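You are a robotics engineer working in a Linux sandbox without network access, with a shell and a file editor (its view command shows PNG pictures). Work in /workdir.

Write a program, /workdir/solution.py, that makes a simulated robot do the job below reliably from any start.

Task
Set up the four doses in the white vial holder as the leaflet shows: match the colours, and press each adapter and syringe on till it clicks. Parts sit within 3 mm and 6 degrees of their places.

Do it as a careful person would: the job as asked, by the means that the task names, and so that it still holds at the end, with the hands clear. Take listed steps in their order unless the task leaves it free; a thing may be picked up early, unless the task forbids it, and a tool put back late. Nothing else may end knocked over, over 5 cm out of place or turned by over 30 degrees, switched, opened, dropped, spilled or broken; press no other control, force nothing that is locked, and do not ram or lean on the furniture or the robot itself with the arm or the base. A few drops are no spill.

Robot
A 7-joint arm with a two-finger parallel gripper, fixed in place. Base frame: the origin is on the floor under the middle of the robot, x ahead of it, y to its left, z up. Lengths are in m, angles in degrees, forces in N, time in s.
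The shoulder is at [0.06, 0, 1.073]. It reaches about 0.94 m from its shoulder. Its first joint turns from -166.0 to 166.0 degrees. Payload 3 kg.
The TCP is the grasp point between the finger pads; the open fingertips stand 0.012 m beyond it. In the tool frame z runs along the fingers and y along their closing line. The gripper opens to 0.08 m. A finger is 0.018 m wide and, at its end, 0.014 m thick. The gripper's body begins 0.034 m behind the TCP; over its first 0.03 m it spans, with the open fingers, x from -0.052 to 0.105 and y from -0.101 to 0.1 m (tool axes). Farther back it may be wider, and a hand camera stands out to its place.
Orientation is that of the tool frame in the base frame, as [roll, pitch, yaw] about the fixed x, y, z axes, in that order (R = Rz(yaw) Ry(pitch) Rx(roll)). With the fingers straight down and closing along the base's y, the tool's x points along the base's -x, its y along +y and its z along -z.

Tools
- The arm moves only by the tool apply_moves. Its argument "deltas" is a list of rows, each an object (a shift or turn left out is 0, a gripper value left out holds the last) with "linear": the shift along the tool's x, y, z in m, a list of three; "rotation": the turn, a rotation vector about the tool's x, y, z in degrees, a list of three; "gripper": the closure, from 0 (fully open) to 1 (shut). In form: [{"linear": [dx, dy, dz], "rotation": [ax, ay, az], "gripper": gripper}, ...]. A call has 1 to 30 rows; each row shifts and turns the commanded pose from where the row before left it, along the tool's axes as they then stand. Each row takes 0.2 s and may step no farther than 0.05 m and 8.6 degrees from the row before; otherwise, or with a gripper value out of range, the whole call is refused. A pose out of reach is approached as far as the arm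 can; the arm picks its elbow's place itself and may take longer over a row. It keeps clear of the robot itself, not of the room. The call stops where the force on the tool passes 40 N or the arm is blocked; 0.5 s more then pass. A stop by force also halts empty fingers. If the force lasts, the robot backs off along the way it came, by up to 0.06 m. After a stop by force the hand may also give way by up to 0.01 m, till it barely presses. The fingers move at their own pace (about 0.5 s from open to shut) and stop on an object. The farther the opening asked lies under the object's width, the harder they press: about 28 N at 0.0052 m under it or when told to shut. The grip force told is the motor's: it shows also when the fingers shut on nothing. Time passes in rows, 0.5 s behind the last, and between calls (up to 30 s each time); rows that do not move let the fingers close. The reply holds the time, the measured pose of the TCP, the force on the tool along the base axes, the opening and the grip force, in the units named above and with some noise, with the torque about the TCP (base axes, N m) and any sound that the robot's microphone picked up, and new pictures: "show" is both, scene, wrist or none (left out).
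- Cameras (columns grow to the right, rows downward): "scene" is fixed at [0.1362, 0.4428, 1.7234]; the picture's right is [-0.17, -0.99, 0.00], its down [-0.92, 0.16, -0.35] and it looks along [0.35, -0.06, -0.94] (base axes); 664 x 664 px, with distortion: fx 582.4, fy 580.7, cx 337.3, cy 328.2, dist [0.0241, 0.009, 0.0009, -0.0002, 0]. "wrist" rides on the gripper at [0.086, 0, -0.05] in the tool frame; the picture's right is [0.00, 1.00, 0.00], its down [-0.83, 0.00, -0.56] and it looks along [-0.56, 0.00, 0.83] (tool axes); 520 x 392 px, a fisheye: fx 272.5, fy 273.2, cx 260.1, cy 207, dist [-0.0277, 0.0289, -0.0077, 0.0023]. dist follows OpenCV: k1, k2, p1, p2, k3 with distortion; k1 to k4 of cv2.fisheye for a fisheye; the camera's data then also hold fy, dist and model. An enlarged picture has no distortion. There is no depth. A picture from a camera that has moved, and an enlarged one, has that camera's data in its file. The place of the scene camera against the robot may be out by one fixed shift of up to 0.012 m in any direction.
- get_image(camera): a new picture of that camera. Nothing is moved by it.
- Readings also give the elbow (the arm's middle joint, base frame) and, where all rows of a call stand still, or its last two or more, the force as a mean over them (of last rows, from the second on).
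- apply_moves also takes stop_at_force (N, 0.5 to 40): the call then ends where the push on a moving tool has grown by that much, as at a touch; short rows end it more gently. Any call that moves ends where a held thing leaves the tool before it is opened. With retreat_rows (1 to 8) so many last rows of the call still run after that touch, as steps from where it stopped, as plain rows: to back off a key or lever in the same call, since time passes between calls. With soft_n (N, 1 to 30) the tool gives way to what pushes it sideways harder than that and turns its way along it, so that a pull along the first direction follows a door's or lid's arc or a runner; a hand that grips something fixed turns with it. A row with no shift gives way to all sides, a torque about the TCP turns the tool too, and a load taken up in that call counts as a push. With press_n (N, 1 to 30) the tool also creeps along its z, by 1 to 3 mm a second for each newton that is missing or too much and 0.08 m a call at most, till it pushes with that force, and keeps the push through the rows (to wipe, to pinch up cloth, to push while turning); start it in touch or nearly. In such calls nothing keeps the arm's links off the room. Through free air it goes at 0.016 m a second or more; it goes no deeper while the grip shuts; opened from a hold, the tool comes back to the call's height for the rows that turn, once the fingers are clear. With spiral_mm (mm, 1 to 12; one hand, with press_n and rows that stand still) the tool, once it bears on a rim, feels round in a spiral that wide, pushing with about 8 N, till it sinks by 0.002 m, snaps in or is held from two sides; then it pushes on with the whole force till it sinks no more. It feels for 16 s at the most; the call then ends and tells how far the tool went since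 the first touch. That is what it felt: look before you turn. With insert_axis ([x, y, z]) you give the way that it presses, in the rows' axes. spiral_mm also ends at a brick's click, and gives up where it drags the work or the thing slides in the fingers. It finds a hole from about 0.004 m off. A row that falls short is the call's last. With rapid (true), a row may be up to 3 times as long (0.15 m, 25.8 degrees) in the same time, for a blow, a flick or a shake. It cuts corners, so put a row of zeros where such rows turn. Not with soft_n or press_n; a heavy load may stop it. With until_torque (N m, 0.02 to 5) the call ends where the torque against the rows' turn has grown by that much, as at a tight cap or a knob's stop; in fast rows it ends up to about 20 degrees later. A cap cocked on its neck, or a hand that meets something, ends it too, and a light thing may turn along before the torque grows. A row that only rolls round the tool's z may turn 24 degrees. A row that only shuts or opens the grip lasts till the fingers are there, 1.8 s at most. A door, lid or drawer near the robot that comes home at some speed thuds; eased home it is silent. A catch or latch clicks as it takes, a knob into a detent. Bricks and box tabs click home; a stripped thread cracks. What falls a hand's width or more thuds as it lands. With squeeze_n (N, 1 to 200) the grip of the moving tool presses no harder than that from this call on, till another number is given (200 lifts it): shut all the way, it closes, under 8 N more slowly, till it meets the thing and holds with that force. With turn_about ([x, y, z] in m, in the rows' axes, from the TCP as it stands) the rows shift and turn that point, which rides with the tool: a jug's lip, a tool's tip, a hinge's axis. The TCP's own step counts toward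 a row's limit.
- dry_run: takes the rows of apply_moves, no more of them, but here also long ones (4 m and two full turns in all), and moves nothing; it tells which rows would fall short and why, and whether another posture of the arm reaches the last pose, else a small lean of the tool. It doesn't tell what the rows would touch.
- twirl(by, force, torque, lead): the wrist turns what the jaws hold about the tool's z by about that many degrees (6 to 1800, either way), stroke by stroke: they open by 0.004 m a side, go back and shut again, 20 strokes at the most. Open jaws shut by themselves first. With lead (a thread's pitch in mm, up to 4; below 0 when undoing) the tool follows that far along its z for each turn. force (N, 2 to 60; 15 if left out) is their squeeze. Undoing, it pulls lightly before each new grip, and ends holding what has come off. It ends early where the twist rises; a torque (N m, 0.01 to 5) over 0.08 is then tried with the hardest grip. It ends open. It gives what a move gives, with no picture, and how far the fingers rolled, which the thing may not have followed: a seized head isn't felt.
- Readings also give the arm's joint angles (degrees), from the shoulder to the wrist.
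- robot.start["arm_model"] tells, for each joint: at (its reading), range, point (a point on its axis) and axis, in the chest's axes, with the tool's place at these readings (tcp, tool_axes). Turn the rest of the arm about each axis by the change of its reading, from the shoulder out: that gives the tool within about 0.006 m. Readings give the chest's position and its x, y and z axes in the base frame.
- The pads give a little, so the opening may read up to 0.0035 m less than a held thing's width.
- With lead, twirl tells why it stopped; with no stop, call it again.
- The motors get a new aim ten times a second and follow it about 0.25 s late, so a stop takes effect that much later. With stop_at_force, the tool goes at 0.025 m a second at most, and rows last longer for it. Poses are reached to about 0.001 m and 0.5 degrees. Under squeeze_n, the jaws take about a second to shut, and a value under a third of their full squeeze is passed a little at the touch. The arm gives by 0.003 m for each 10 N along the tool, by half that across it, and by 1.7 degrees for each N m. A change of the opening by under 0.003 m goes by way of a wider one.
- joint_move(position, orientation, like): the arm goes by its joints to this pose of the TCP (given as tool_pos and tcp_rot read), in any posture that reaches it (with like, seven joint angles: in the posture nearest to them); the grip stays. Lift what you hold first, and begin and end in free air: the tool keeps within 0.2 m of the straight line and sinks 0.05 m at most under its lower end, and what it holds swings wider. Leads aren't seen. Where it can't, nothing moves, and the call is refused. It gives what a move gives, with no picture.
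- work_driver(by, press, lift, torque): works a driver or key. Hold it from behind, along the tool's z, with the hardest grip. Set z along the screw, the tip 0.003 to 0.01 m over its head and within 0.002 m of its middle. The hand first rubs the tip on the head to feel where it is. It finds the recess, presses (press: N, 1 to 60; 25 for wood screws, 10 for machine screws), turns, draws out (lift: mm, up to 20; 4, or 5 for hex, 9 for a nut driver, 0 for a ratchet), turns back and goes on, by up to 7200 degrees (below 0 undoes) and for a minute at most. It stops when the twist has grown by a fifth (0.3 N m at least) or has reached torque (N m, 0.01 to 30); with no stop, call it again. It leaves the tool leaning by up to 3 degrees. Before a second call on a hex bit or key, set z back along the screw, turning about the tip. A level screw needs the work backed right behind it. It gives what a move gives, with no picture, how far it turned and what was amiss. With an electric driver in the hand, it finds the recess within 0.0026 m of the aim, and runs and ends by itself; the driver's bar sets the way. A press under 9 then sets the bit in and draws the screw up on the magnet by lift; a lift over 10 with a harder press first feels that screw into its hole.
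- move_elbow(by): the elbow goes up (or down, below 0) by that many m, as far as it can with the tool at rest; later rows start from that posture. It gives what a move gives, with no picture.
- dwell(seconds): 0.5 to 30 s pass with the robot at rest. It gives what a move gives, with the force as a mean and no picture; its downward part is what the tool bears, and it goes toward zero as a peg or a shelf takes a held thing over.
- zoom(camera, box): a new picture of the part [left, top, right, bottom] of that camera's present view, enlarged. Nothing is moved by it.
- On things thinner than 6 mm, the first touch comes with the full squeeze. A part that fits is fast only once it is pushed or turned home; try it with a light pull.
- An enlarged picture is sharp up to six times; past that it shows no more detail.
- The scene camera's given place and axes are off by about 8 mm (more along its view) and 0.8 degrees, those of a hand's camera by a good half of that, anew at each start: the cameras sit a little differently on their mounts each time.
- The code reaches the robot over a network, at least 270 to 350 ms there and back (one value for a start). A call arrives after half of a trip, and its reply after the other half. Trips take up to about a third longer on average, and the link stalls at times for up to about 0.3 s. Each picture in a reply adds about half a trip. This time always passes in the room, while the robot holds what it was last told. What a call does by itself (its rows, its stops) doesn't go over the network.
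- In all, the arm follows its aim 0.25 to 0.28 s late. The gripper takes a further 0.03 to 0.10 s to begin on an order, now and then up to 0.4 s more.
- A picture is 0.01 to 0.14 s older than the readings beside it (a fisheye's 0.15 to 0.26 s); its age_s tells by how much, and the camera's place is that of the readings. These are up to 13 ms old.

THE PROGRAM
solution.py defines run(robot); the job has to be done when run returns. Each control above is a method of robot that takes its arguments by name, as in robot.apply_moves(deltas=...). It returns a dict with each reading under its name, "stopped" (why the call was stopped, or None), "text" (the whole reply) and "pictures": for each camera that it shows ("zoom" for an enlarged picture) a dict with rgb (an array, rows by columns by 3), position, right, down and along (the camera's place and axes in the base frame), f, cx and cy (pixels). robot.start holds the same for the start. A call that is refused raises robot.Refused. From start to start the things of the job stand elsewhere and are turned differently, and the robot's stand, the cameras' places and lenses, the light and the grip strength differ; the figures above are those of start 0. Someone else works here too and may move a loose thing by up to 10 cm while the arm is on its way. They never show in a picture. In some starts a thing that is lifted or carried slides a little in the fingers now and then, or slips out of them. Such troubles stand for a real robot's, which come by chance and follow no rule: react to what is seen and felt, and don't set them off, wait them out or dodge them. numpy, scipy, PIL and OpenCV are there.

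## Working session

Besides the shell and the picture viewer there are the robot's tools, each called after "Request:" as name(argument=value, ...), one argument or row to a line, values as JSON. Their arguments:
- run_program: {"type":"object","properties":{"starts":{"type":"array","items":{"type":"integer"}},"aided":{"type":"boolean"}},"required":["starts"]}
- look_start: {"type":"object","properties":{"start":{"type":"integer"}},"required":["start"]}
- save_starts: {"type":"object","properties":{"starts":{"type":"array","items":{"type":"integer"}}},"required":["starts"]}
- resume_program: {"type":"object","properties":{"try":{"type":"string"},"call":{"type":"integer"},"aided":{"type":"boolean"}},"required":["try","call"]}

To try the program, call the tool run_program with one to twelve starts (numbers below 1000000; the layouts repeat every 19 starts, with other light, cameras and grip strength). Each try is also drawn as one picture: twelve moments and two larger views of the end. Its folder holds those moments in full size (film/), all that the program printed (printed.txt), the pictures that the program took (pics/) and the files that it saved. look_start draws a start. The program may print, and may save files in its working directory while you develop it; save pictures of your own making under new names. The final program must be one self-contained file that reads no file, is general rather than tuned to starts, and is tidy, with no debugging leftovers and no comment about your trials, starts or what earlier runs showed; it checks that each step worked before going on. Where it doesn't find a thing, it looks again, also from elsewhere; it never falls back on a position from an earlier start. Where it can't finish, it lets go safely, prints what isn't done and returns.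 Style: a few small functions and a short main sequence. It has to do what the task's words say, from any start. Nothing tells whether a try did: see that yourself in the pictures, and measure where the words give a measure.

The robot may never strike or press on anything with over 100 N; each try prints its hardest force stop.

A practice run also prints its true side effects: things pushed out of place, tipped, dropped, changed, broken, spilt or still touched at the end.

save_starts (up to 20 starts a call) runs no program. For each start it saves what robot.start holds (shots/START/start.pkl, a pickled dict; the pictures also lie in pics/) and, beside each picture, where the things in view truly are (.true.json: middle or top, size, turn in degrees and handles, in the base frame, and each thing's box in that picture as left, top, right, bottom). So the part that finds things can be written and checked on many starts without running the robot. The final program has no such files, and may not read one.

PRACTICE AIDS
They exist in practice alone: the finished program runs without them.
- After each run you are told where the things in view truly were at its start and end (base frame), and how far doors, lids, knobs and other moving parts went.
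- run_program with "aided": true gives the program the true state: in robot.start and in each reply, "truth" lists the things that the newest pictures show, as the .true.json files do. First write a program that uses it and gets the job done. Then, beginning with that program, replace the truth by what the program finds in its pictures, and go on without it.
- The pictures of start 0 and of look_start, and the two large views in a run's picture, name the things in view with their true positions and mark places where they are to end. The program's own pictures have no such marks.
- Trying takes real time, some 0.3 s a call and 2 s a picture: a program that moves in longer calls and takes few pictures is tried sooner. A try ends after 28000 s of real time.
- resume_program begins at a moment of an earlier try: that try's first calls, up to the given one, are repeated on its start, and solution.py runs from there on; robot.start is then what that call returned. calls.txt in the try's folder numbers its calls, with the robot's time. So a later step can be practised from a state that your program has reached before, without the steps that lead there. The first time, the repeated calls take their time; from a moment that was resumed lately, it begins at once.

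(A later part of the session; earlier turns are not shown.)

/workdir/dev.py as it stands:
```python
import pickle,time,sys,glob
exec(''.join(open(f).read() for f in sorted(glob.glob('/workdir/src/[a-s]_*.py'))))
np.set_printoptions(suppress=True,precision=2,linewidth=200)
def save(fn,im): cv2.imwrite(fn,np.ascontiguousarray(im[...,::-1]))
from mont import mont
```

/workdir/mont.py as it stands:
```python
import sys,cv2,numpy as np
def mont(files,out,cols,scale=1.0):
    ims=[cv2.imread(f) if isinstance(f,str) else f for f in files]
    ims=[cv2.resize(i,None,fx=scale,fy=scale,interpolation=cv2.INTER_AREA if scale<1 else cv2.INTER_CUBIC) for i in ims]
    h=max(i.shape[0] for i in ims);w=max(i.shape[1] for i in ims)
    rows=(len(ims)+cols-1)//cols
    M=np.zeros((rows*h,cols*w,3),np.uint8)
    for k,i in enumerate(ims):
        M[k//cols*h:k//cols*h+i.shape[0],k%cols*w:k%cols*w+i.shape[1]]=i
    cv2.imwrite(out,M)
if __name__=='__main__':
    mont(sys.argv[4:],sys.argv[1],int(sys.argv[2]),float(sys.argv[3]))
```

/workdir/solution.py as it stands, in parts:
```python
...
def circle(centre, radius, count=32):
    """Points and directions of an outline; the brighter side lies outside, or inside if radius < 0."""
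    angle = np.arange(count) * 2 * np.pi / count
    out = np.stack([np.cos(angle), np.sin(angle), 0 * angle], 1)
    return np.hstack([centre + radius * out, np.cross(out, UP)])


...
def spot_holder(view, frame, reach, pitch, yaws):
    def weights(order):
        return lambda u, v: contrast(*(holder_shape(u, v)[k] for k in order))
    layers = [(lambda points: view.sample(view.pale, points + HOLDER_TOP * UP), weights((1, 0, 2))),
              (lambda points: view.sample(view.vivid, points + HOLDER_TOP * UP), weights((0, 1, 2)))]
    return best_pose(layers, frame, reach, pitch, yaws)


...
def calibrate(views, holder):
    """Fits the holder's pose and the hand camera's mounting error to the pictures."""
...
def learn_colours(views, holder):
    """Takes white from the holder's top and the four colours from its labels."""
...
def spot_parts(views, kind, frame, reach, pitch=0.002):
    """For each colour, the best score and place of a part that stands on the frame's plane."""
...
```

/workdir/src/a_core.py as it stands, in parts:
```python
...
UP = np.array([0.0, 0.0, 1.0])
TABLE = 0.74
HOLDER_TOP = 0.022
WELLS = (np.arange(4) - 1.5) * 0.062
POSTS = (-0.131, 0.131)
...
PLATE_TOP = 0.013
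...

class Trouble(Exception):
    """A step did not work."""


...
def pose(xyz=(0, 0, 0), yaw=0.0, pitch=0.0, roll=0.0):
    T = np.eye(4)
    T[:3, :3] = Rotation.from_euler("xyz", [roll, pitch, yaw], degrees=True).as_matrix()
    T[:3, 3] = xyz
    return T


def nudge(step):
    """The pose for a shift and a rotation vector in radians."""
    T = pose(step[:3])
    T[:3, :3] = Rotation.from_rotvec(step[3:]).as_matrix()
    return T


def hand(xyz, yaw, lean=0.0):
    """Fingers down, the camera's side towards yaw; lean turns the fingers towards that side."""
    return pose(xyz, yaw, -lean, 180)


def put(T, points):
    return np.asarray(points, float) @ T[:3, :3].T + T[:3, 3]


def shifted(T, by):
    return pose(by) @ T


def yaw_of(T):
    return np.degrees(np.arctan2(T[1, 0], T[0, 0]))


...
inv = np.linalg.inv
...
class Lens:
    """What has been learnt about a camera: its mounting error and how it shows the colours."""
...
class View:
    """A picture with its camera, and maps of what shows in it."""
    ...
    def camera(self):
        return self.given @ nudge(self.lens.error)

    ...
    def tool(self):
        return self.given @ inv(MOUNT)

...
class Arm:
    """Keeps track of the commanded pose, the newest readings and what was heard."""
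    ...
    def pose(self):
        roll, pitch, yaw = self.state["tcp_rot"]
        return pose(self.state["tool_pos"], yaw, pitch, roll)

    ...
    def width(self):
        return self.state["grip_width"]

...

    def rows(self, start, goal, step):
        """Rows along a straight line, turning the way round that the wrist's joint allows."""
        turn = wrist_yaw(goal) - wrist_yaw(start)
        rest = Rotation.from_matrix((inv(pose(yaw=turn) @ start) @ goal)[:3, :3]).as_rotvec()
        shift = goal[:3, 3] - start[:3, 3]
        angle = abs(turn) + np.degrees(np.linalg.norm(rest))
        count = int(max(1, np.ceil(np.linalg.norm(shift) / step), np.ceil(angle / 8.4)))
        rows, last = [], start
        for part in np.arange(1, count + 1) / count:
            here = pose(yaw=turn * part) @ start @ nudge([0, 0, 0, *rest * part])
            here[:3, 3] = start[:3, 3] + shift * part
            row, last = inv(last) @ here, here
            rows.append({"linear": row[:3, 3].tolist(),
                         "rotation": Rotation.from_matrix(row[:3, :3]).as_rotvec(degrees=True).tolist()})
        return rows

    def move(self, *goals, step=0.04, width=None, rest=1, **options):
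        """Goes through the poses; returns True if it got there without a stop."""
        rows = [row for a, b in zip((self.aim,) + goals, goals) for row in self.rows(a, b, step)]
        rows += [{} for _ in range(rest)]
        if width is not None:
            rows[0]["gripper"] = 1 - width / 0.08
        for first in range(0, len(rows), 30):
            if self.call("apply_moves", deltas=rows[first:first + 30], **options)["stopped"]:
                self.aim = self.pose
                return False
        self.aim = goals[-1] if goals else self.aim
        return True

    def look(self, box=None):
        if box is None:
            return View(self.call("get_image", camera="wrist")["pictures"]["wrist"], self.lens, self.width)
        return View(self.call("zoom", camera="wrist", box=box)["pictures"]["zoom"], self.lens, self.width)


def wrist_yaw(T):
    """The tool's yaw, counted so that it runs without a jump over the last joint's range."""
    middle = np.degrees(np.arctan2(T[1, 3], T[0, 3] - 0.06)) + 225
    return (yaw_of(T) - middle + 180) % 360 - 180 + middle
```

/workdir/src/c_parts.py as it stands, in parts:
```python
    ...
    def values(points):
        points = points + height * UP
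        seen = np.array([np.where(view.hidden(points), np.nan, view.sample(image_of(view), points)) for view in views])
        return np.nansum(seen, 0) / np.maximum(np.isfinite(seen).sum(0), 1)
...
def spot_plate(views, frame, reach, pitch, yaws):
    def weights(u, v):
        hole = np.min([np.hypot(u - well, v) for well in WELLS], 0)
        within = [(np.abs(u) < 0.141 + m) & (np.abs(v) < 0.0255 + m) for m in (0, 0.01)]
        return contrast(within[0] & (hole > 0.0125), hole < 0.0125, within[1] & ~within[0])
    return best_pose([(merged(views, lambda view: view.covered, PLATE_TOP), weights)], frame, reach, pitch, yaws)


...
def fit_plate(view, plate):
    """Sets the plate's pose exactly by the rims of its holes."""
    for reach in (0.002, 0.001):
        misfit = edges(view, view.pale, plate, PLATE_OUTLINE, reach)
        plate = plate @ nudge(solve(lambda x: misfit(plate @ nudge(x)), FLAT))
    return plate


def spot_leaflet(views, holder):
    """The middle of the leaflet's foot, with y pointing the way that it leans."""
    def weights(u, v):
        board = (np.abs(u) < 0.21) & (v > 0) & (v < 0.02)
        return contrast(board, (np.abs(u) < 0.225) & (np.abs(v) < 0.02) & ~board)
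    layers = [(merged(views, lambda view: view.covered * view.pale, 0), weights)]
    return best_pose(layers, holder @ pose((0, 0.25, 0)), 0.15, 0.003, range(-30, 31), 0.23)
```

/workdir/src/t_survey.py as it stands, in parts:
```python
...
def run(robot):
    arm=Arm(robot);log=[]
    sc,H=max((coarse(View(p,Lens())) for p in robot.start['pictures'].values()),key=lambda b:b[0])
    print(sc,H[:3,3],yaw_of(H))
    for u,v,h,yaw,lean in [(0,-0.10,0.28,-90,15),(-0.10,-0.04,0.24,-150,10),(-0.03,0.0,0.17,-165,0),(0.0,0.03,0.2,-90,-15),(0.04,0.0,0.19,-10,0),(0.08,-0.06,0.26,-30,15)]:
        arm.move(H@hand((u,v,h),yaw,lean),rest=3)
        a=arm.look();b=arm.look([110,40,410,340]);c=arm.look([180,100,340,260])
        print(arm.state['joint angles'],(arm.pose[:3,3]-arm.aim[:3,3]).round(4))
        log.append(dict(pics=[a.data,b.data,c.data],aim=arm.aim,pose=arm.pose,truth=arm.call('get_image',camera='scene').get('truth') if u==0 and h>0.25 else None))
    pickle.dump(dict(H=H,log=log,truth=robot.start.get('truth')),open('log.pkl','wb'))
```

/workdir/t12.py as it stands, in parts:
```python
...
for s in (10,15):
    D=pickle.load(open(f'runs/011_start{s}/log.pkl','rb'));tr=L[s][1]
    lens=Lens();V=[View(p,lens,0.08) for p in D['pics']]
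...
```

```bash
cd /workdir && cat > src/d_room.py <<'EOF'


# ---------------------------------------------------------------- room for the hand

def column(base, radius, top):
    """Points on an upright cylinder, from its top down to the table."""
    rim = np.vstack([circle(np.zeros(3), radius, 12)[:, :3], np.zeros(3)]) + base
    return np.vstack([rim + rise * UP for rise in np.arange(top, TABLE - base[2], -0.008)])


def slab(T, length, breadth, top):
    """Points on the top of a box."""
    u, v = np.meshgrid(*(np.linspace(-size / 2, size / 2, int(size / 0.008) + 2) for size in (length, breadth)))
    return put(T, np.stack([u.ravel(), v.ravel(), top + 0 * u.ravel()], 1))


def hand_boxes(opening):
    """The hand in the tool frame: fingers, body, camera and wrist, each box by its middle and half size."""
    side = opening / 2
    spans = np.array([(-0.010, 0.010, side + 0.015, -0.006, 0.012),
                      (-0.011, 0.011, side + 0.022, -0.016, -0.006),
                      (-0.011, 0.011, side + 0.027, -0.036, -0.016),
                      (-0.024, 0.024, 0.103, -0.05, -0.034),
                      (-0.033, 0.033, 0.103, -0.11, -0.048),
                      (0.0, 0.106, 0.025, -0.11, -0.05),
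                      (-0.055, 0.11, 0.06, -0.3, -0.06)])
    back, front, half, low, high = spans.T
    return (np.stack([back + front, 0 * half, low + high], 1) / 2,
            np.stack([front - back, 2 * half, high - low], 1) / 2)


def gap(T, boxes, points):
    """The least distance from the boxes, set at pose T, to the points; below 0 where they overlap."""
    out = np.abs(put(inv(T), points)[:, None] - boxes[0]) - boxes[1]
    return (np.linalg.norm(np.maximum(out, 0), axis=2) + np.minimum(out.max(2), 0)).min()


def wrist_free(T):
    """Whether the last joint stays well within its range at this pose."""
    bearing = np.degrees(np.arctan2(T[1, 3], T[0, 3] - 0.06))
    return abs(wrist_yaw(T) - bearing - 225) < 145
EOF
cat > src/e_bench.py <<'EOF'


# ---------------------------------------------------------------- the bench

class Bench:
    """What is known of the things on the table, and the looks that tell it."""

    def __init__(self, arm):
        self.arm = arm
        self.holder = self.plate = self.leaflet = self.stand = None
        self.places, self.done = {}, set()

    def seat(self, kind, colour):
        return put(self.holder, (WELLS[colour], 0, KINDS[kind].seat))

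    def obstacles(self, without=None):
        """Points on all that the hand has to keep clear of."""
        points = [slab(self.holder, 0.29, 0.084, HOLDER_TOP)]
        points += [column(put(self.holder, (u, 0, 0)), r, top) for u in POSTS for r, top in ((0.0065, 0.063), (0.004, 0.077))]
        for part, base in self.places.items():
            if part != without:
                points += [column(base, radius, top) for radius, top in KINDS[part[0]].profile]
        if self.plate is not None and without != "plate":
            points.append(slab(self.plate, 0.282, 0.051, PLATE_TOP))
        if self.stand is not None:
            points.append(slab(self.stand, 0.06, 0.22, 0.04))
        if self.leaflet is not None:
            points.append(slab(self.leaflet @ pose((0, -0.005, 0), roll=70) @ pose((0, 0.14, 0)), 0.42, 0.28, 0))
        return np.vstack(points)

    def travel(self, goal, width=None, load=None, part=None):
        """Rises, crosses no higher than is needed to clear all things, and comes down to the goal."""
        arm, points = self.arm, self.obstacles(part)
        bodies = [(np.eye(4), hand_boxes(max(arm.width, width or 0)))] + ([load] if load else [])
        for height in np.arange(max(arm.aim[2, 3], goal[2, 3]), TABLE + 0.4, 0.01):
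            ends = [shifted(T, (height - T[2, 3]) * UP) for T in (arm.aim, goal)]
            near = points[points[:, 2] > height - 0.16]
            if not len(near) or all(gap(T @ held, boxes, near) > 0.012
                                    for T in line(*ends, 0.02) for held, boxes in bodies):
                break
        if not arm.move(*ends, goal, width=width, rest=2):
            raise Trouble("the arm was stopped on its way")

    def look_from(self, spots):
        views = []
        for u, v, height, yaw, lean in spots:
            self.travel(self.holder @ hand((u, v, height), yaw, lean), width=0.08)
            views.append(self.arm.look())
        return views

    def find_holder(self):
        """Finds the holder roughly in the first pictures, then exactly with the hand's camera."""
        pictures = self.arm.robot.start["pictures"].values()
        score, self.holder = max((spot_holder(View(picture, Lens()), pose((0.4, 0.3, TABLE)), 0.4, 0.005, range(0, 360, 3))
                                  for picture in pictures), key=lambda best: best[0])
        if score < 0.7:
            raise Trouble("the holder was not found")
        far = self.look_from(OVERVIEW)
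        near = self.look_from(CLOSE_UPS)
        self.holder, rest = calibrate(near, self.holder)
        learn_colours(near, self.holder)
        debug("holder", self.holder[:3, 3], yaw_of(self.holder), rest, self.arm.lens.error)
        self.take_stock([View(view.data, view.lens, view.opening) for view in far + near])

    def take_stock(self, views):
        """Notes where the leaflet is, and all parts that are not yet in their places."""
        score, leaflet = spot_leaflet(views, self.holder)
        if score > 0.35:
            self.leaflet = leaflet
        if "plate" not in self.done:
            score, plate = spot_plate(views, self.holder, 0.3, 0.003, range(-90, 90, 2))
            self.plate = plate if score > 0.35 else None
            debug("plate", score)
        for kind in KINDS:
            wanted = [colour for colour in range(4) if (kind, colour) not in self.done]
            found = spot_parts(views, kind, shifted(self.holder, KINDS[kind].stands * UP), 0.34) if wanted else []
            debug(kind, [round(float(f[0]), 2) for f in found])
            for colour in wanted:
                self.places.pop((kind, colour), None)
                if found[colour][0] > 0.5:
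                    self.places[kind, colour] = found[colour][1]
        row = np.array([self.places.get(("syringe", colour), [np.nan] * 3) for colour in range(4)])
        if np.isfinite(row).all() and not any(("syringe", colour) in self.done for colour in range(4)):
            along = np.linalg.svd(row - row.mean(0))[2][0]
            self.stand = pose((*row.mean(0)[:2], TABLE), np.degrees(np.arctan2(along[0], -along[1])))
EOF
cat > src/f_work.py <<'EOF'


# ---------------------------------------------------------------- handling the round parts

def best_hand(grips, opening, points, easy):
    """Of the given hand poses the roomiest; where several have room, the upright one nearest the easy yaw."""
    boxes = hand_boxes(opening)

    def merit(T):
        lean = np.degrees(np.arccos(np.clip(-T[2, 2], -1, 1)))
        return min(gap(T, boxes, points), 0.014) - 3e-4 * lean - 2e-5 * abs(wrist_yaw(T) - easy)
    best = max(filter(wrist_free, grips), key=merit)
    return best, gap(best, boxes, points)


def pick(bench, kind, colour):
    """Takes the part; returns its pose in the tool frame."""
    arm, spec, part = bench.arm, KINDS[kind], (kind, colour)
    base = bench.places[part]
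    facing = yaw_of(bench.stand if kind == "syringe" else bench.holder)
    yaws = range(0, 360, 180 if kind == "syringe" else 10)
    grips = [hand(base + spec.grip * UP, facing + yaw, lean) for yaw in yaws for lean in (0, -10, -20, -30)]
    grip, room = best_hand(grips, spec.opening, bench.obstacles(part), wrist_yaw(arm.aim))
    debug("pick", part, round(yaw_of(inv(bench.holder) @ grip)), round(grip[2, 2], 2), room)
    bench.travel(shifted(grip, 0.05 * UP), width=0.06)
    view = arm.look(WIDE)
    score, seen, _ = spot_parts([view], kind, pose(base), 0.01, 0.0004)[colour]
    debug("  hover", score, seen - base)
    if score < 0.45:
        raise Trouble("it is no longer where it was seen")
    grip = shifted(grip, seen - base)
    arm.move(shifted(grip, 0.03 * UP), width=spec.opening, rest=2)
    if not arm.move(grip, step=0.005, stop_at_force=4):
        raise Trouble("the hand met something on its way down")
    arm.move(width=0)
    view = arm.look(NEAR)
    score, again, _ = spot_parts([view], kind, pose(seen), 0.004, 0.0002)[colour]
    held = inv(view.tool) @ pose(again, facing)
    debug("  grip", arm.width, score, again - seen, held[:3, 3])
    held[1, 3] = 0
    if abs(arm.width - spec.width) > 0.003:
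        raise Trouble("the fingers did not get it")
    del bench.places[part]
    arm.move(shifted(arm.aim, (0.065 if kind == "syringe" else 0.01) * UP), step=0.01)
    return held


def put_in(bench, kind, colour, held):
    arm, spec, seat = bench.arm, KINDS[kind], bench.seat(kind, colour)
    yaws = range(0, 360, 180 if kind == "syringe" else 10)
    goals = [pose(seat, yaw_of(bench.holder) + yaw) @ inv(held) for yaw in yaws]
    goal, room = best_hand(goals, spec.opening, bench.obstacles(), wrist_yaw(arm.aim))
    radius, height = np.max(spec.profile, 0)
    load = (held, (np.array([[0, 0, height / 2]]), np.array([[radius, radius, height / 2]])))
    bench.travel(shifted(goal, (spec.depth + 0.012) * UP), load=load)
    arm.move(shifted(goal, (spec.depth + 0.005) * UP), step=0.004)
    view = arm.look(NEAR)
    debug("  over", round(yaw_of(inv(bench.holder) @ goal)), room, arm.width, view.tool[:3, 3] - arm.aim[:3, 3])
    arm.sounds.clear()
    arm.move(shifted(goal, -0.006 * UP), step=0.003, stop_at_force=4)
    debug("  touch", arm.pose[:3, 3] - goal[:3, 3], arm.sounds)
    if spec.press:
        arm.move(shifted(goal, -0.016 * UP), step=0.002, stop_at_force=spec.press)
        debug("  press", arm.pose[:3, 3] - goal[:3, 3], arm.state["force"], arm.sounds)
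        arm.move(shifted(goal, -0.001 * UP), step=0.004)
    arm.move(width=spec.opening)
    arm.move(shifted(arm.aim, 0.04 * UP), step=0.02)
    debug("  end", arm.sounds)
    bench.places[kind, colour] = seat
    bench.done.add((kind, colour))


def set_part(bench, kind, colour):
    for attempt in range(3):
        try:
            if (kind, colour) not in bench.places:
                raise Trouble("it was not found")
            return put_in(bench, kind, colour, pick(bench, kind, colour))
        except Trouble as trouble:
            print(kind, colour, trouble)
            bench.arm.move(width=KINDS[kind].opening)
            bench.take_stock(bench.look_from(OVERVIEW))
    raise Trouble("gave up")


# ---------------------------------------------------------------- the neck plate

def pick_plate(bench, plate, grip, opening, width):
    arm = bench.arm
    bench.travel(shifted(plate @ grip, 0.03 * UP), width=opening)
    arm.move(shifted(plate @ grip, 0.012 * UP), step=0.006)
    if not arm.move(plate @ grip, step=0.003, stop_at_force=4):
        raise Trouble("the hand met something on its way down")
    arm.move(width=0)
    view = arm.look(WIDE)
    debug("  plate grip", arm.width, view.tool[:3, 3] - arm.aim[:3, 3])
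    arm.move(shifted(arm.aim, 0.01 * UP), step=0.005)
    return inv(grip)


def put_plate(bench, held, target, depth, opening):
    arm = bench.arm
    goals = [target @ pose(yaw=yaw) @ inv(held) for yaw in (0, 180)]
    goal = min(filter(wrist_free, goals), key=lambda T: abs(wrist_yaw(T) - wrist_yaw(arm.aim)))
    load = (held, (np.array([[0, 0, 0.0065]]), np.array([[0.141, 0.0255, 0.0065]])))
    bench.travel(shifted(goal, (depth + 0.012) * UP), load=load, part="plate")
    arm.move(shifted(goal, (depth + 0.005) * UP), step=0.004)
    view = arm.look(WIDE)
    debug("  over", arm.width, view.tool[:3, 3] - arm.aim[:3, 3])
    arm.move(shifted(goal, -0.006 * UP), step=0.003, stop_at_force=5)
    debug("  touch", arm.pose[:3, 3] - goal[:3, 3], arm.sounds)
    arm.move(width=opening)
    arm.move(shifted(arm.aim, 0.04 * UP), step=0.02)
    bench.plate = goal @ held


def set_plate(bench):
    arm, plate = bench.arm, bench.plate
    yaw = yaw_of(inv(bench.holder) @ plate)
    bench.travel(plate @ hand((0, 0.03, 0.2), -90 if abs(yaw) < 90 else 90, 10), width=0.08)
    view = arm.look(WIDE)
    score, plate = spot_plate([view], plate, 0.015, 0.001, range(-4, 5))
    plate = fit_plate(view, plate)
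    debug("plate", score, plate[:3, 3], yaw_of(plate))
    points, easy = bench.obstacles("plate"), wrist_yaw(arm.aim)
    grip, room = best_hand([plate @ hand((0, 0, 0.015), yaw) for yaw in (0, 180)], 0.066, points, easy)
    debug("  across", room)
    if room < 0.008:
        grips = [plate @ hand((0, 0, 0.017), yaw, lean) for yaw in (90, 270) for lean in (0, 5, 10)]
        grip, room = best_hand(grips, 0.048, points, easy)
        debug("  along", room, round(yaw_of(inv(bench.holder) @ grip)), grip[2, 2])
        held = pick_plate(bench, plate, inv(plate) @ grip, 0.048, 0.0446)
        put_plate(bench, held, bench.holder @ pose((-0.031, 0, 0.0645)), 0.012, 0.048)
        plate = bench.plate
        grip, room = best_hand([plate @ hand((0, 0, 0.012), yaw) for yaw in (0, 180)], 0.066, points, wrist_yaw(arm.aim))
    held = pick_plate(bench, plate, inv(plate) @ grip, 0.066, 0.0506)
    put_plate(bench, held, bench.holder @ pose((0, 0, 0.0525)), 0.025, 0.066)
    bench.done.add("plate")


def run(robot):
    bench = Bench(Arm(robot))
    try:
        bench.find_holder()
        for kind in KINDS:
            for colour in range(4):
                set_part(bench, kind, colour)
            if kind == "vial":
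                set_plate(bench)
    except Trouble as trouble:
        print("Not done:", trouble)
    bench.look_from(OVERVIEW[:1])
EOF
cat > src/z_dev.py <<'EOF'


import pickle, time
np.set_printoptions(suppress=True, precision=1, linewidth=200)
LOG = []
NOTES = open("notes.txt", "w")


def debug(*things):
    def show(t):
        if isinstance(t, np.ndarray):
            return str((t * 1000).round(1))
        return "%.4f" % t if isinstance(t, (float, np.floating)) else str(t)
    print("[%d]" % len(LOG), *map(show, things), file=NOTES, flush=True)


plain_call, plain_move, plain_run = Arm.call, Arm.move, run


def logged_call(self, control, **arguments):
    reply = plain_call(self, control, **arguments)
    LOG.append(dict(control=control, arguments=arguments, aim=self.aim, reply=dict(reply)))
    if reply.get("stopped") and ("stop_at_force" not in arguments or "leaves" in str(reply["stopped"])):
        debug("STOP", reply["stopped"])
    if "heard" in reply and reply["heard"] != "snap":
        debug("HEARD", reply["heard"])
    return reply


def logged_move(self, *goals, **options):
    done = plain_move(self, *goals, **options)
    LOG[-1]["after"] = self.aim
    return done


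def run(robot):
    Arm.call, Arm.move = logged_call, logged_move
    try:
        plain_run(robot)
    finally:
        pickle.dump(LOG, open("log.pkl", "wb"))
EOF
python3 - <<'EOF'
import os;os.chdir('/workdir')
s=open('src/a_core.py').read()
s=s.replace('''

class Trouble''','''
Kind = namedtuple("Kind", "stands seat depth grip opening width press profile")
KINDS = {
    "vial": Kind(0, 0.006, 0.016, 0.07, 0.036, 0.0195, 0, [(0.021, 0.053), (0.01, 0.069)]),
    "adapter": Kind(0, 0.067, 0.008, 0.035, 0.03, 0.014, 22, [(0.0145, 0.018), (0.0075, 0.034)]),
    "syringe": Kind(0.006, 0.092, 0.009, 0.105, 0.028, 0.0103, 10, [(0.014, 0.092), (0.009, 0.13)]),
}
OVERVIEW = [(0, -0.1, 0.3, -90, 15), (0.18, -0.1, 0.32, -90, 20), (0.2, 0.06, 0.32, -90, 20), (0.12, 0.05, 0.32, -30, 25),
            (0, 0.06, 0.32, -90, 0), (-0.18, 0.06, 0.3, -130, 15), (-0.16, -0.1, 0.3, -90, 20)]
CLOSE_UPS = [(-0.03, 0, 0.17, -165, 0), (-0.04, -0.03, 0.17, -130, 20), (0, 0.03, 0.2, -90, -15),
             (0.02, -0.03, 0.17, -60, 20), (0.04, 0, 0.19, -10, 0)]
WIDE, NEAR = [110, 40, 410, 340], [160, 190, 360, 390]


class Trouble''',1)
old=s[s.index("    def rows(self"):s.index("    def move(self")]
s=s.replace(old,'')
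s=s.replace('''        rows = [row for a, b in zip((self.aim,) + goals, goals) for row in self.rows(a, b, step)]
        rows += [{} for _ in range(rest)]
''','''        path = [self.aim] + [T for a, b in zip((self.aim,) + goals, goals) for T in line(a, b, step)]
        rows = [{"linear": row[:3, 3].tolist(),
                 "rotation": Rotation.from_matrix(row[:3, :3]).as_rotvec(degrees=True).tolist()}
                for row in (inv(a) @ b for a, b in zip(path, path[1:]))] + [{} for _ in range(rest)]
''')
s+='''

def line(start, goal, step):
    """Poses along a straight line up to the goal, turning the way round that the last joint allows."""
    turn = wrist_yaw(goal) - wrist_yaw(start)
    rest = Rotation.from_matrix((inv(pose(yaw=turn) @ start) @ goal)[:3, :3]).as_rotvec()
    shift = goal[:3, 3] - start[:3, 3]
    count = int(max(1, np.ceil(np.linalg.norm(shift) / step),
                    np.ceil((abs(turn) + np.degrees(np.linalg.norm(rest))) / 8.4)))
    poses = []
    for part in np.arange(1, count + 1) / count:
        poses.append(pose(yaw=turn * part) @ start @ nudge([0, 0, 0, *rest * part]))
        poses[-1][:3, 3] = start[:3, 3] + shift * part
    return poses
'''
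open('src/a_core.py','w').write(s)
EOF
mv src/t_*.py tmp/; cat > build.sh <<'EOF'
#!/bin/bash
cd /workdir; cat src/[a-s]_*.py $@ > solution.py; python3 -m pyflakes solution.py 2>/dev/null; python3 -m py_compile solution.py
EOF
chmod +x build.sh; ./build.sh src/z_dev.py; python3 - <<'EOF'
from dev import *
print(hand((0,0,0),0,-20).round(2))
EOF
```

```text
[[ 0.94  0.   -0.34  0.  ]
 [ 0.   -1.   -0.    0.  ]
 [-0.34  0.   -0.94  0.  ]
 [ 0.    0.    0.    1.  ]]
```

```bash
cd /workdir && sed -i 's/for lean in (0, -10, -20, -30)\]/for lean in (0, -10, 10, 20, 30)]/' src/f_work.py && ./build.sh src/z_dev.py
```

```text
(no output)
```

Request:
run_program(
  starts=[15],
  aided=true,
)

```text
start 15: the program ran to its end; ended at 430 s after 204 calls; force stops 0; side effects: none; picture: runs/012_start15/film.png
truly, at the start (base frame, m): neck plate middle [0.427, 0.424, 0.746], turned -41.0 degrees; blue band vial middle [0.192, 0.454, 0.775], turned 95.0 degrees; red band vial middle [0.085, 0.419, 0.775], turned 150.0 degrees; green band vial middle [0.236, 0.536, 0.775], turned -131.0 degrees; yellow band vial middle [0.191, 0.289, 0.775], turned 28.0 degrees; blue vial adapter middle [0.307, 0.296, 0.757], turned -133.0 degrees; blue band syringe middle [0.523, 0.229, 0.811], turned -50.0 degrees; red vial adapter middle [0.32, 0.239, 0.757], turned 21.0 degrees; red band syringe middle [0.439, 0.157, 0.811], turned -50.0 degrees; green vial adapter middle [0.123, 0.484, 0.757], turned -36.0 degrees; green band syringe middle [0.482, 0.193, 0.811], turned -50.0 degrees; yellow vial adapter middle [0.213, 0.224, 0.757], turned -142.0 degrees; yellow band syringe middle [0.394, 0.121, 0.811], turned -50.0 degrees; syringe stand middle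 [0.459, 0.175, 0.76], turned -50.0 degrees; dose leaflet middle [0.562, 0.573, 0.873], turned -34.0 degrees
truly, at the end (base frame, m): neck plate middle [0.351, 0.366, 0.799], turned -45.0 degrees; blue band vial middle [0.285, 0.431, 0.781], turned 86.0 degrees; red band vial middle [0.329, 0.387, 0.781], turned 150.0 degrees; green band vial middle [0.372, 0.344, 0.781], turned -116.0 degrees; yellow band vial middle [0.417, 0.301, 0.781], turned -121.0 degrees; blue vial adapter middle [0.286, 0.434, 0.828], turned -105.0 degrees; blue band syringe middle [0.523, 0.229, 0.811], turned -50.0 degrees; red vial adapter middle [0.329, 0.387, 0.824], turned 19.0 degrees; red band syringe middle [0.439, 0.157, 0.811], turned -50.0 degrees; green vial adapter middle [0.373, 0.343, 0.824], turned -36.0 degrees; green band syringe middle [0.482, 0.193, 0.811], turned -50.0 degrees; yellow vial adapter middle [0.213, 0.224, 0.757], turned -142.0 degrees; yellow band syringe middle [0.394, 0.121, 0.811], turned -50.0 degrees; red tape gun middle [0.062, 0.626, 0.769], turned 55.0 degrees; brown ward carton right bottom flap middle [-0.184, 0.7, 0.744], turned to -0.0 degrees (shut 90.0, open 0.0)
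truly, parts that move: left spill locker door turns from 0 (shut) to 105 (open) degrees: 0 at the start, 0 to 0 on the way, 0 at the end; brown ward carton right bottom flap turns from 90 (shut) to 0 (open) degrees: -0 at the start, -0 to -0 on the way, -0 at the end; brown ward carton right wall turns from 90 (shut) to 0 (open) degrees: 2 at the start, 2 to 2 on the way, 2 at the end; brown ward carton back bottom flap turns from 90 (shut) to 0 (open) degrees: 0 at the start, 0 to 0 on the way, 0 at the end; brown ward carton back wall turns from 90 (shut) to 0 (open) degrees: 178 at the start, 178 to 178 on the way, 178 at the end
adapter 3 the fingers did not get it
adapter 3 it is no longer where it was seen
adapter 3 it is no longer where it was seen
Not done: gave up
```

```bash
cd /workdir && cat runs/012_start15/notes.txt
```

```text
[24] holder [351.1 365.7 740. ] -45.0239 0.0001 [ -3.1  -0.7  -4.  -13.7   2.2   2.2]
[24] plate 0.5597
[24] vial [0.85, 0.79, 0.86, 0.85]
[24] adapter [0.93, 0.93, 0.78, 0.93]
[24] syringe [0.88, 0.88, 0.91, 0.87]
[24] pick ('vial', 0) -10 -1.0000 0.0251
[26]   hover 0.5882 [ 0.4 -3.6  0. ]
[30]   grip 0.0193 0.5882 [-2.4  0.4  0. ] [-1.4  2.5 70.6]
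[34]   over -10 0.0223 0.0193 [-0.1 -0.7  1.5]
[35]   touch [ 0.6  0.5 14.3] []
[37]   end []
[37] pick ('vial', 1) -10 -1.0000 0.0413
[39]   hover 0.5882 [-2.  -3.2  0. ]
[43]   grip 0.0193 0.5882 [-2.8 -1.8  0. ] [-0.2  2.3 69.8]
[47]   over -10 0.0309 0.0192 [-1.6  1.6  1.2]
[48]   touch [ 0.  -0.2 14.2] []
[50]   end []
[50] pick ('vial', 2) -10 -1.0000 0.0430
[52]   hover 0.5882 [ 0.4 -2.8  0. ]
[56]   grip 0.0196 0.5882 [-2.4  0.   0. ] [-0.5  2.2 70.4]
[60]   over -10 0.0313 0.0196 [-0.4 -0.3  0.2]
[61]   touch [ 0.3 -0.1 14.7] []
[63]   end []
[63] pick ('vial', 3) -10 -1.0000 0.0544
[65]   hover 0.5882 [ 0.  -3.6  0. ]
[69]   grip 0.0194 0.5882 [-3.6 -1.4  0. ] [-0.9  2.2 69.2]
[73]   over -150 0.0176 0.0194 [ 0.5  0.4 -0.1]
[74]   touch [-0.   0.1 14.7] []
[76]   end []
[78] plate 0.6346 [426.5 424.3 740. ] -40.8822
[78]   across -0.0120
[78]   along 0.0130 94 -1.0000
[83]   plate grip 0.0424 [-0.4  1.2  0.3]
[87]   over 0.0424 [-0.5 -0.9 -0.7]
[88]   touch [0.2 0.3 0.6] []
[95]   plate grip 0.0509 [-1.  -0.1  0.4]
[99]   over 0.0509 [-1.6 -0.1 -0.1]
[100]   touch [-0.5 -0.4 -0.5] []
[102] pick ('adapter', 0) -90 -1.0000 0.0161
[104]   hover 0.5882 [-2.8 -3.2  0. ]
[108]   grip 0.0140 0.0094 [ 3.6 -3.8  0. ] [-1.  -5.6 34.8]
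[112]   over -60 0.0142 0.0140 [-1.  -0.7 -0.8]
[113]   touch [0.1 0.2 7.4] []
[114]   press [1.4 3.6 4.2] [-0.2, -0.4, 1.7] []
[117]   end []
[117] pick ('adapter', 1) -60 -1.0000 0.0152
[119]   hover 0.5882 [-1.2 -3.2  0. ]
[123]   grip 0.0138 0.4449 [0.8 2.8 0. ] [-3.3 -0.3 35.4]
[127]   over -60 0.0154 0.0138 [-0.   0.5 -0.2]
[128]   touch [2.1 0.4 7. ] []
[129]   press [-0.9  0.4 -0.8] [-1.2, -0.8, 2.8] ['snap']
[132]   end ['snap']
[132] pick ('adapter', 2) -60 -1.0000 0.0146
[134]   hover 0.5882 [-0.8 -3.6  0. ]
[138]   grip 0.0136 0.3597 [0.2 3.2 0. ] [-3.6 -0.4 35.7]
[142]   over -60 0.0156 0.0136 [-1.6 -0.9 -0.6]
[143]   touch [-0.7 -0.4  6.3] []
[144]   press [ 1.2 -0.4 -1. ] [-0.7, -1.1, 1.5] ['snap']
[147]   end ['snap']
[147] pick ('adapter', 3) -60 -1.0000 0.0741
[149]   hover 0.5882 [-0.4 -3.6  0. ]
[153]   grip 0.0004 0.5882 [1.8 0.4 0. ] [ 1.7  2.7 91.6]
[168] vial []
[168] adapter [0.19, 0.31, 0.38, 0.81]
[168] syringe [0.4, 0.61, 0.51, 0.54]
[168] pick ('adapter', 3) -90 -0.9800 -0.0126
[170]   hover 0.0000 [-40. -40.   0.]
[185] vial []
[185] adapter [0.21, 0.25, 0.24, 0.82]
[185] syringe [0.37, 0.57, 0.67, 0.64]
[185] pick ('adapter', 3) -90 -1.0000 0.0731
[187]   hover 0.0000 [-40. -40.   0.]
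[202] vial []
[202] adapter [0.24, 0.25, 0.25, 0.8]
[202] syringe [0.36, 0.57, 0.66, 0.64]
```

View /workdir/runs/012_start15/film.png

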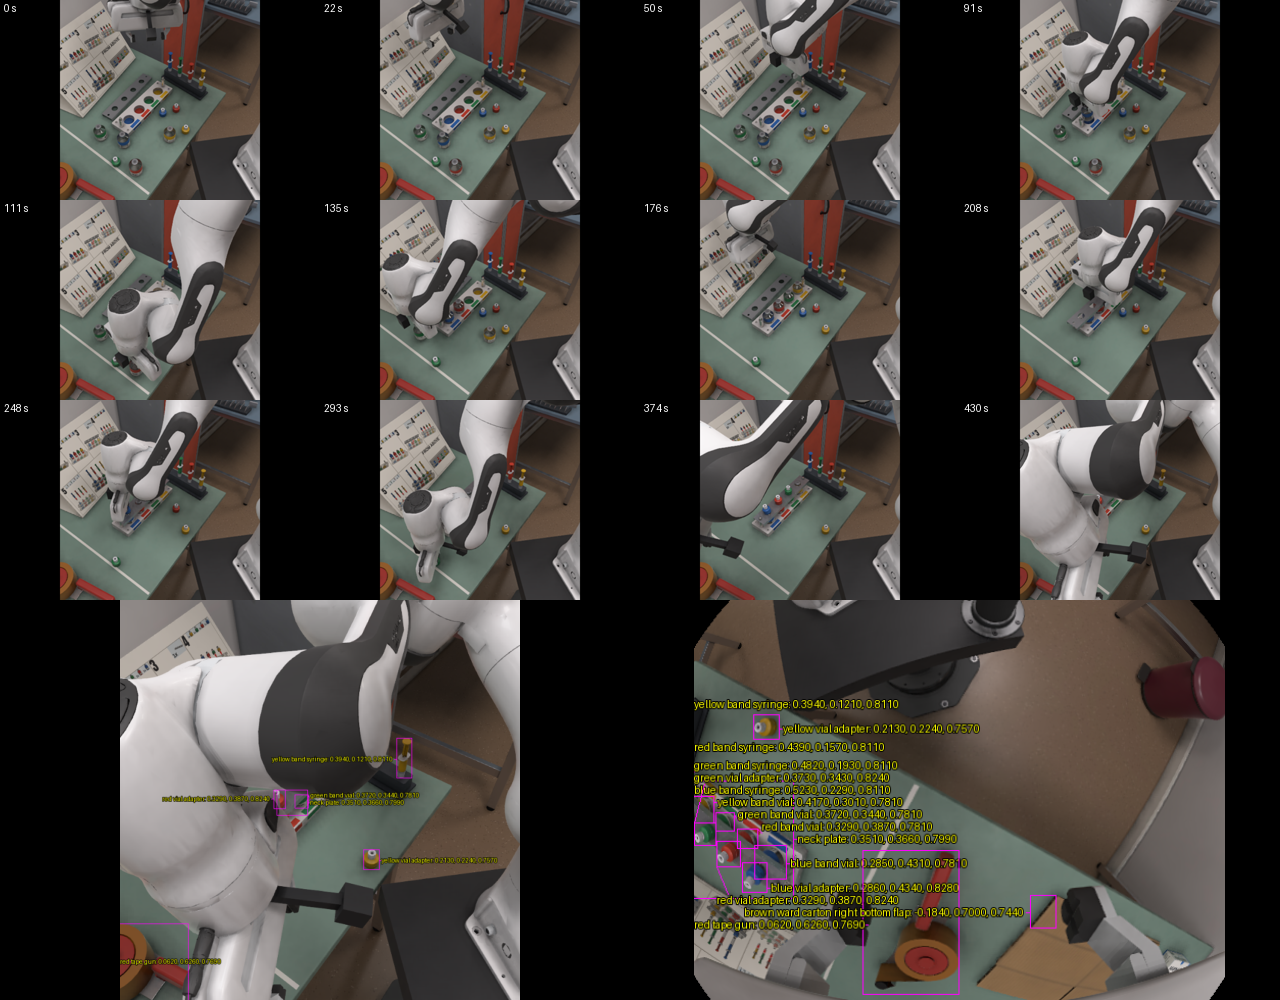

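```bash
cd /workdir && cat > t13.py <<'EOF'
from dev import *
L=pickle.load(open(sys.argv[1]+'/log.pkl','rb'))
for i in range(int(sys.argv[2])-1,int(sys.argv[3])):
    l=L[i];r=l['reply']
    if 'tool_pos' in r:
        print(i+1,l['control'],len(l['arguments'].get('deltas',[])),{k:v for k,v in l['arguments'].items() if k!='deltas'},'aim',(l.get('after',l['aim'])[:3,3]*1000).round(1),'pos',np.array(r['tool_pos'])*1000,r['tcp_rot'],r['joint angles'],r['force'],r['grip_width'],r['stopped'])
        if len(sys.argv)>4: print('   ',r['text'][:600].replace('\n',' | '))
EOF
python3 t13.py runs/012_start15 147 157; python3 - <<'EOF'
import pickle
L=pickle.load(open('/workdir/runs/012_start15/log.pkl','rb'))
for i in (147,150,153): print(L[i]['reply']['text'][:900]);print(L[i]['reply'].keys())
EOF
```

```text
147 apply_moves 4 {} aim [372.2 340.3 881.6] pos [371.3 340.6 881.4] [179.8, 0.1, -104.7] [2.4, 7.3, 43.9, 144.8, -9.6, 30.2, -20.9] [-0.6, 0.4, 0.7] 0.0297 None
148 apply_moves 10 {} aim [212.5 224.4 825. ] pos [216.7 226.6 880.6] [-179.8, -0.2, -104.7] [9.4, -40.9, 64.7, 173.8, 58.4, 43.7, -57.6] [0.2, 0.0, -0.1] 0.0596 None
150 apply_moves 3 {} aim [212.1 220.8 805. ] pos [216.1 222.9 861.6] [-179.8, -0.2, -104.7] [4.7, -37.7, 71.4, 173.7, 63.7, 40.0, -60.9] [0.2, 1.0, 0.4] 0.0294 None
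151 apply_moves 8 {'stop_at_force': 4} aim [212.1 220.8 775. ] pos [216.9 222.4 831.6] [-179.8, -0.2, -104.7] [-5.0, -26.6, 81.7, 172.6, 67.4, 28.4, -64.2] [0.6, 0.4, 0.2] 0.0294 None
152 apply_moves 1 {} aim [212.1 220.8 775. ] pos [216.9 222.4 831.5] [-179.8, -0.2, -104.7] [-5.0, -26.6, 81.8, 172.6, 67.4, 28.4, -64.2] [-0.4, 0.2, -1.1] 0.0004 None
154 apply_moves 1 {} aim [212.1 220.8 775. ] pos [216.9 222.4 831.5] [-179.8, -0.2, -104.7] [-5.0, -26.6, 81.8, 172.6, 67.4, 28.4, -64.2] [0.0, 0.1, -0.4] 0.03 None
155 apply_moves 16 {} aim [ 280.4  295.  1040. ] pos [216.6 223.3 863.5] [-179.8, -0.3, -104.8] [4.7, -38.7, 71.3, 173.6, 63.8, 41.0, -61.0] [0.1, 0.3, 1.3] 0.08 None
157 apply_moves 9 {} aim [ 407.6  167.7 1060. ] pos [216.6 223.3 863.5] [-179.8, -0.3, -104.8] [4.7, -38.7, 71.3, 173.6, 63.8, 41.0, -61.0] [0.1, 0.4, 0.1] 0.08 None
time: 312.6
tool_pos: [0.2167, 0.2266, 0.8806]
tcp_rot: [-179.8, -0.2, -104.7]
force: [0.2, 0.0, -0.1]
moment: [0.0, -0.01, 0.03]
grip_width: 0.0596
grasp_force: 0.0
joint angles: [9.4, -40.9, 64.7, 173.8, 58.4, 43.7, -57.6]
elbow: [-0.1302, 0.0439, 1.3356]
out of reach, approached as far as the arm can: row 6 (row 6: the arm would meet the robot's body; short by 0.006 m and 0.0 degrees)
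joints allow a turn about the tool's z of: [0.0, -150.0]
chest position: [0.0, -0.0, 1.0731]
chest axes: [[1.0, 0.0, -0.0001], [0.0, 1.0, 0.0], [0.0001, 0.0, 1.0]]
dict_keys(['stopped', 'text', 'time', 'tool_pos', 'tcp_rot', 'force', 'moment', 'grip_width', 'grasp_force', 'joint angles', 'elbow', 'out of reach, approached as far as the arm can', "joints allow a turn about the tool's z of", 'chest position', 'chest axes', 'truth', 'pictures'])
time: 317.3
tool_pos: [0.2169, 0.2224, 0.8316]
tcp_rot: [-179.8, -0.2, -104.7]
force: [0.6, 0.4, 0.2]
moment: [0.02, -0.01, 0.06]
grip_width: 0.0294
grasp_force: 0.1
joint angles: [-5.0, -26.6, 81.7, 172.6, 67.4, 28.4, -64.2]
elbow: [-0.0625, 0.0941, 1.3624]
joints allow a turn about the tool's z of: [80.0, -150.0]
chest position: [0.0, -0.0, 1.0731]
chest axes: [[1.0, 0.0, 0.0], [0.0, 1.0, 0.0], [0.0, 0.0, 1.0]]
dict_keys(['stopped', 'text', 'time', 'tool_pos', 'tcp_rot', 'force', 'moment', 'grip_width', 'grasp_force', 'joint angles', 'elbow', "joints allow a turn about the tool's z of", 'chest position', 'chest axes', 'truth', 'pictures'])
time: 320.8
tool_pos: [0.2169, 0.2224, 0.8315]
tcp_rot: [-179.8, -0.2, -104.7]
force: [0.0, 0.1, -0.4]
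mean force: [-0.24, 0.01, 0.37]
moment: [0.01, -0.01, -0.02]
grip_width: 0.03
grasp_force: 0.0
joint angles: [-5.0, -26.6, 81.8, 172.6, 67.4, 28.4, -64.2]
elbow: [-0.0625, 0.0941, 1.3624]
joints allow a turn about the tool's z of: [80.0, -150.0]
chest position: [-0.0001, -0.0, 1.0731]
chest axes: [[1.0, 0.0, 0.0], [0.0, 1.0, 0.0], [0.0, 0.0, 1.0]]
dict_keys(['stopped', 'text', 'time', 'tool_pos', 'tcp_rot', 'force', 'mean force', 'moment', 'grip_width', 'grasp_force', 'joint angles', 'elbow', "joints allow a turn about the tool's z of", 'chest position', 'chest axes', 'truth', 'pictures'])
```

```bash
cd /workdir && python3 - <<'EOF'
from dev import *
L=pickle.load(open('runs/012_start15/log.pkl','rb'))
ims=[L[i-1]['reply']['pictures']['zoom']['rgb'][...,::-1].copy() for i in (26,30,34,104,108,112,78,83,95)]
mont(ims,'tmp/m.png',3,1.0)
EOF
python3 t13.py runs/012_start15 31 37
```

```text
31 apply_moves 3 {} aim [191.8 451.3 820. ] pos [192.1 451.9 819.7] [-179.7, -0.2, -55.1] [54.1, 16.8, 17.5, 142.4, -14.4, 21.9, -40.7] [0.2, -0.3, -1.1] 0.0193 None
32 apply_moves 10 {} aim [285.8 430.2 844.6] pos [285.7 429.7 846.6] [-179.5, 0.1, -55.1] [47.1, 13.8, 14.2, 140.6, -8.1, 25.8, -56.7] [0.7, -0.2, 0.0] 0.0193 None
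33 apply_moves 3 {} aim [285.8 430.2 837.6] pos [285.9 429.7 838.7] [-179.5, 0.1, -55.1] [47.3, 15.0, 13.8, 140.4, -8.9, 24.8, -56.1] [0.5, -0.2, -0.3] 0.0193 None
35 apply_moves 11 {'stop_at_force': 4} aim [286.4 430.7 830.9] pos [286.4 430.7 830.9] [-179.5, 0.0, -55.2] [47.6, 16.3, 13.4, 140.1, -9.7, 23.9, -55.5] [-1.3, -0.8, 0.4] 0.0193 stopped in row 5: the force on the tool changed by as much as was asked; the commanded pose now lies on the row's line, as far along as the tool got
36 apply_moves 1 {} aim [286.4 430.7 830.9] pos [286.5 430.6 830.8] [-179.5, 0.0, -55.2] [47.6, 16.3, 13.4, 140.1, -9.7, 23.9, -55.5] [0.0, -0.4, 0.3] 0.0361 None
37 apply_moves 4 {} aim [286.4 430.7 870.9] pos [286.7 430.7 869.8] [-179.5, 0.0, -55.2] [45.9, 10.4, 15.7, 140.4, -6.1, 29.2, -58.2] [-0.3, 1.0, -0.3] 0.0361 None
```

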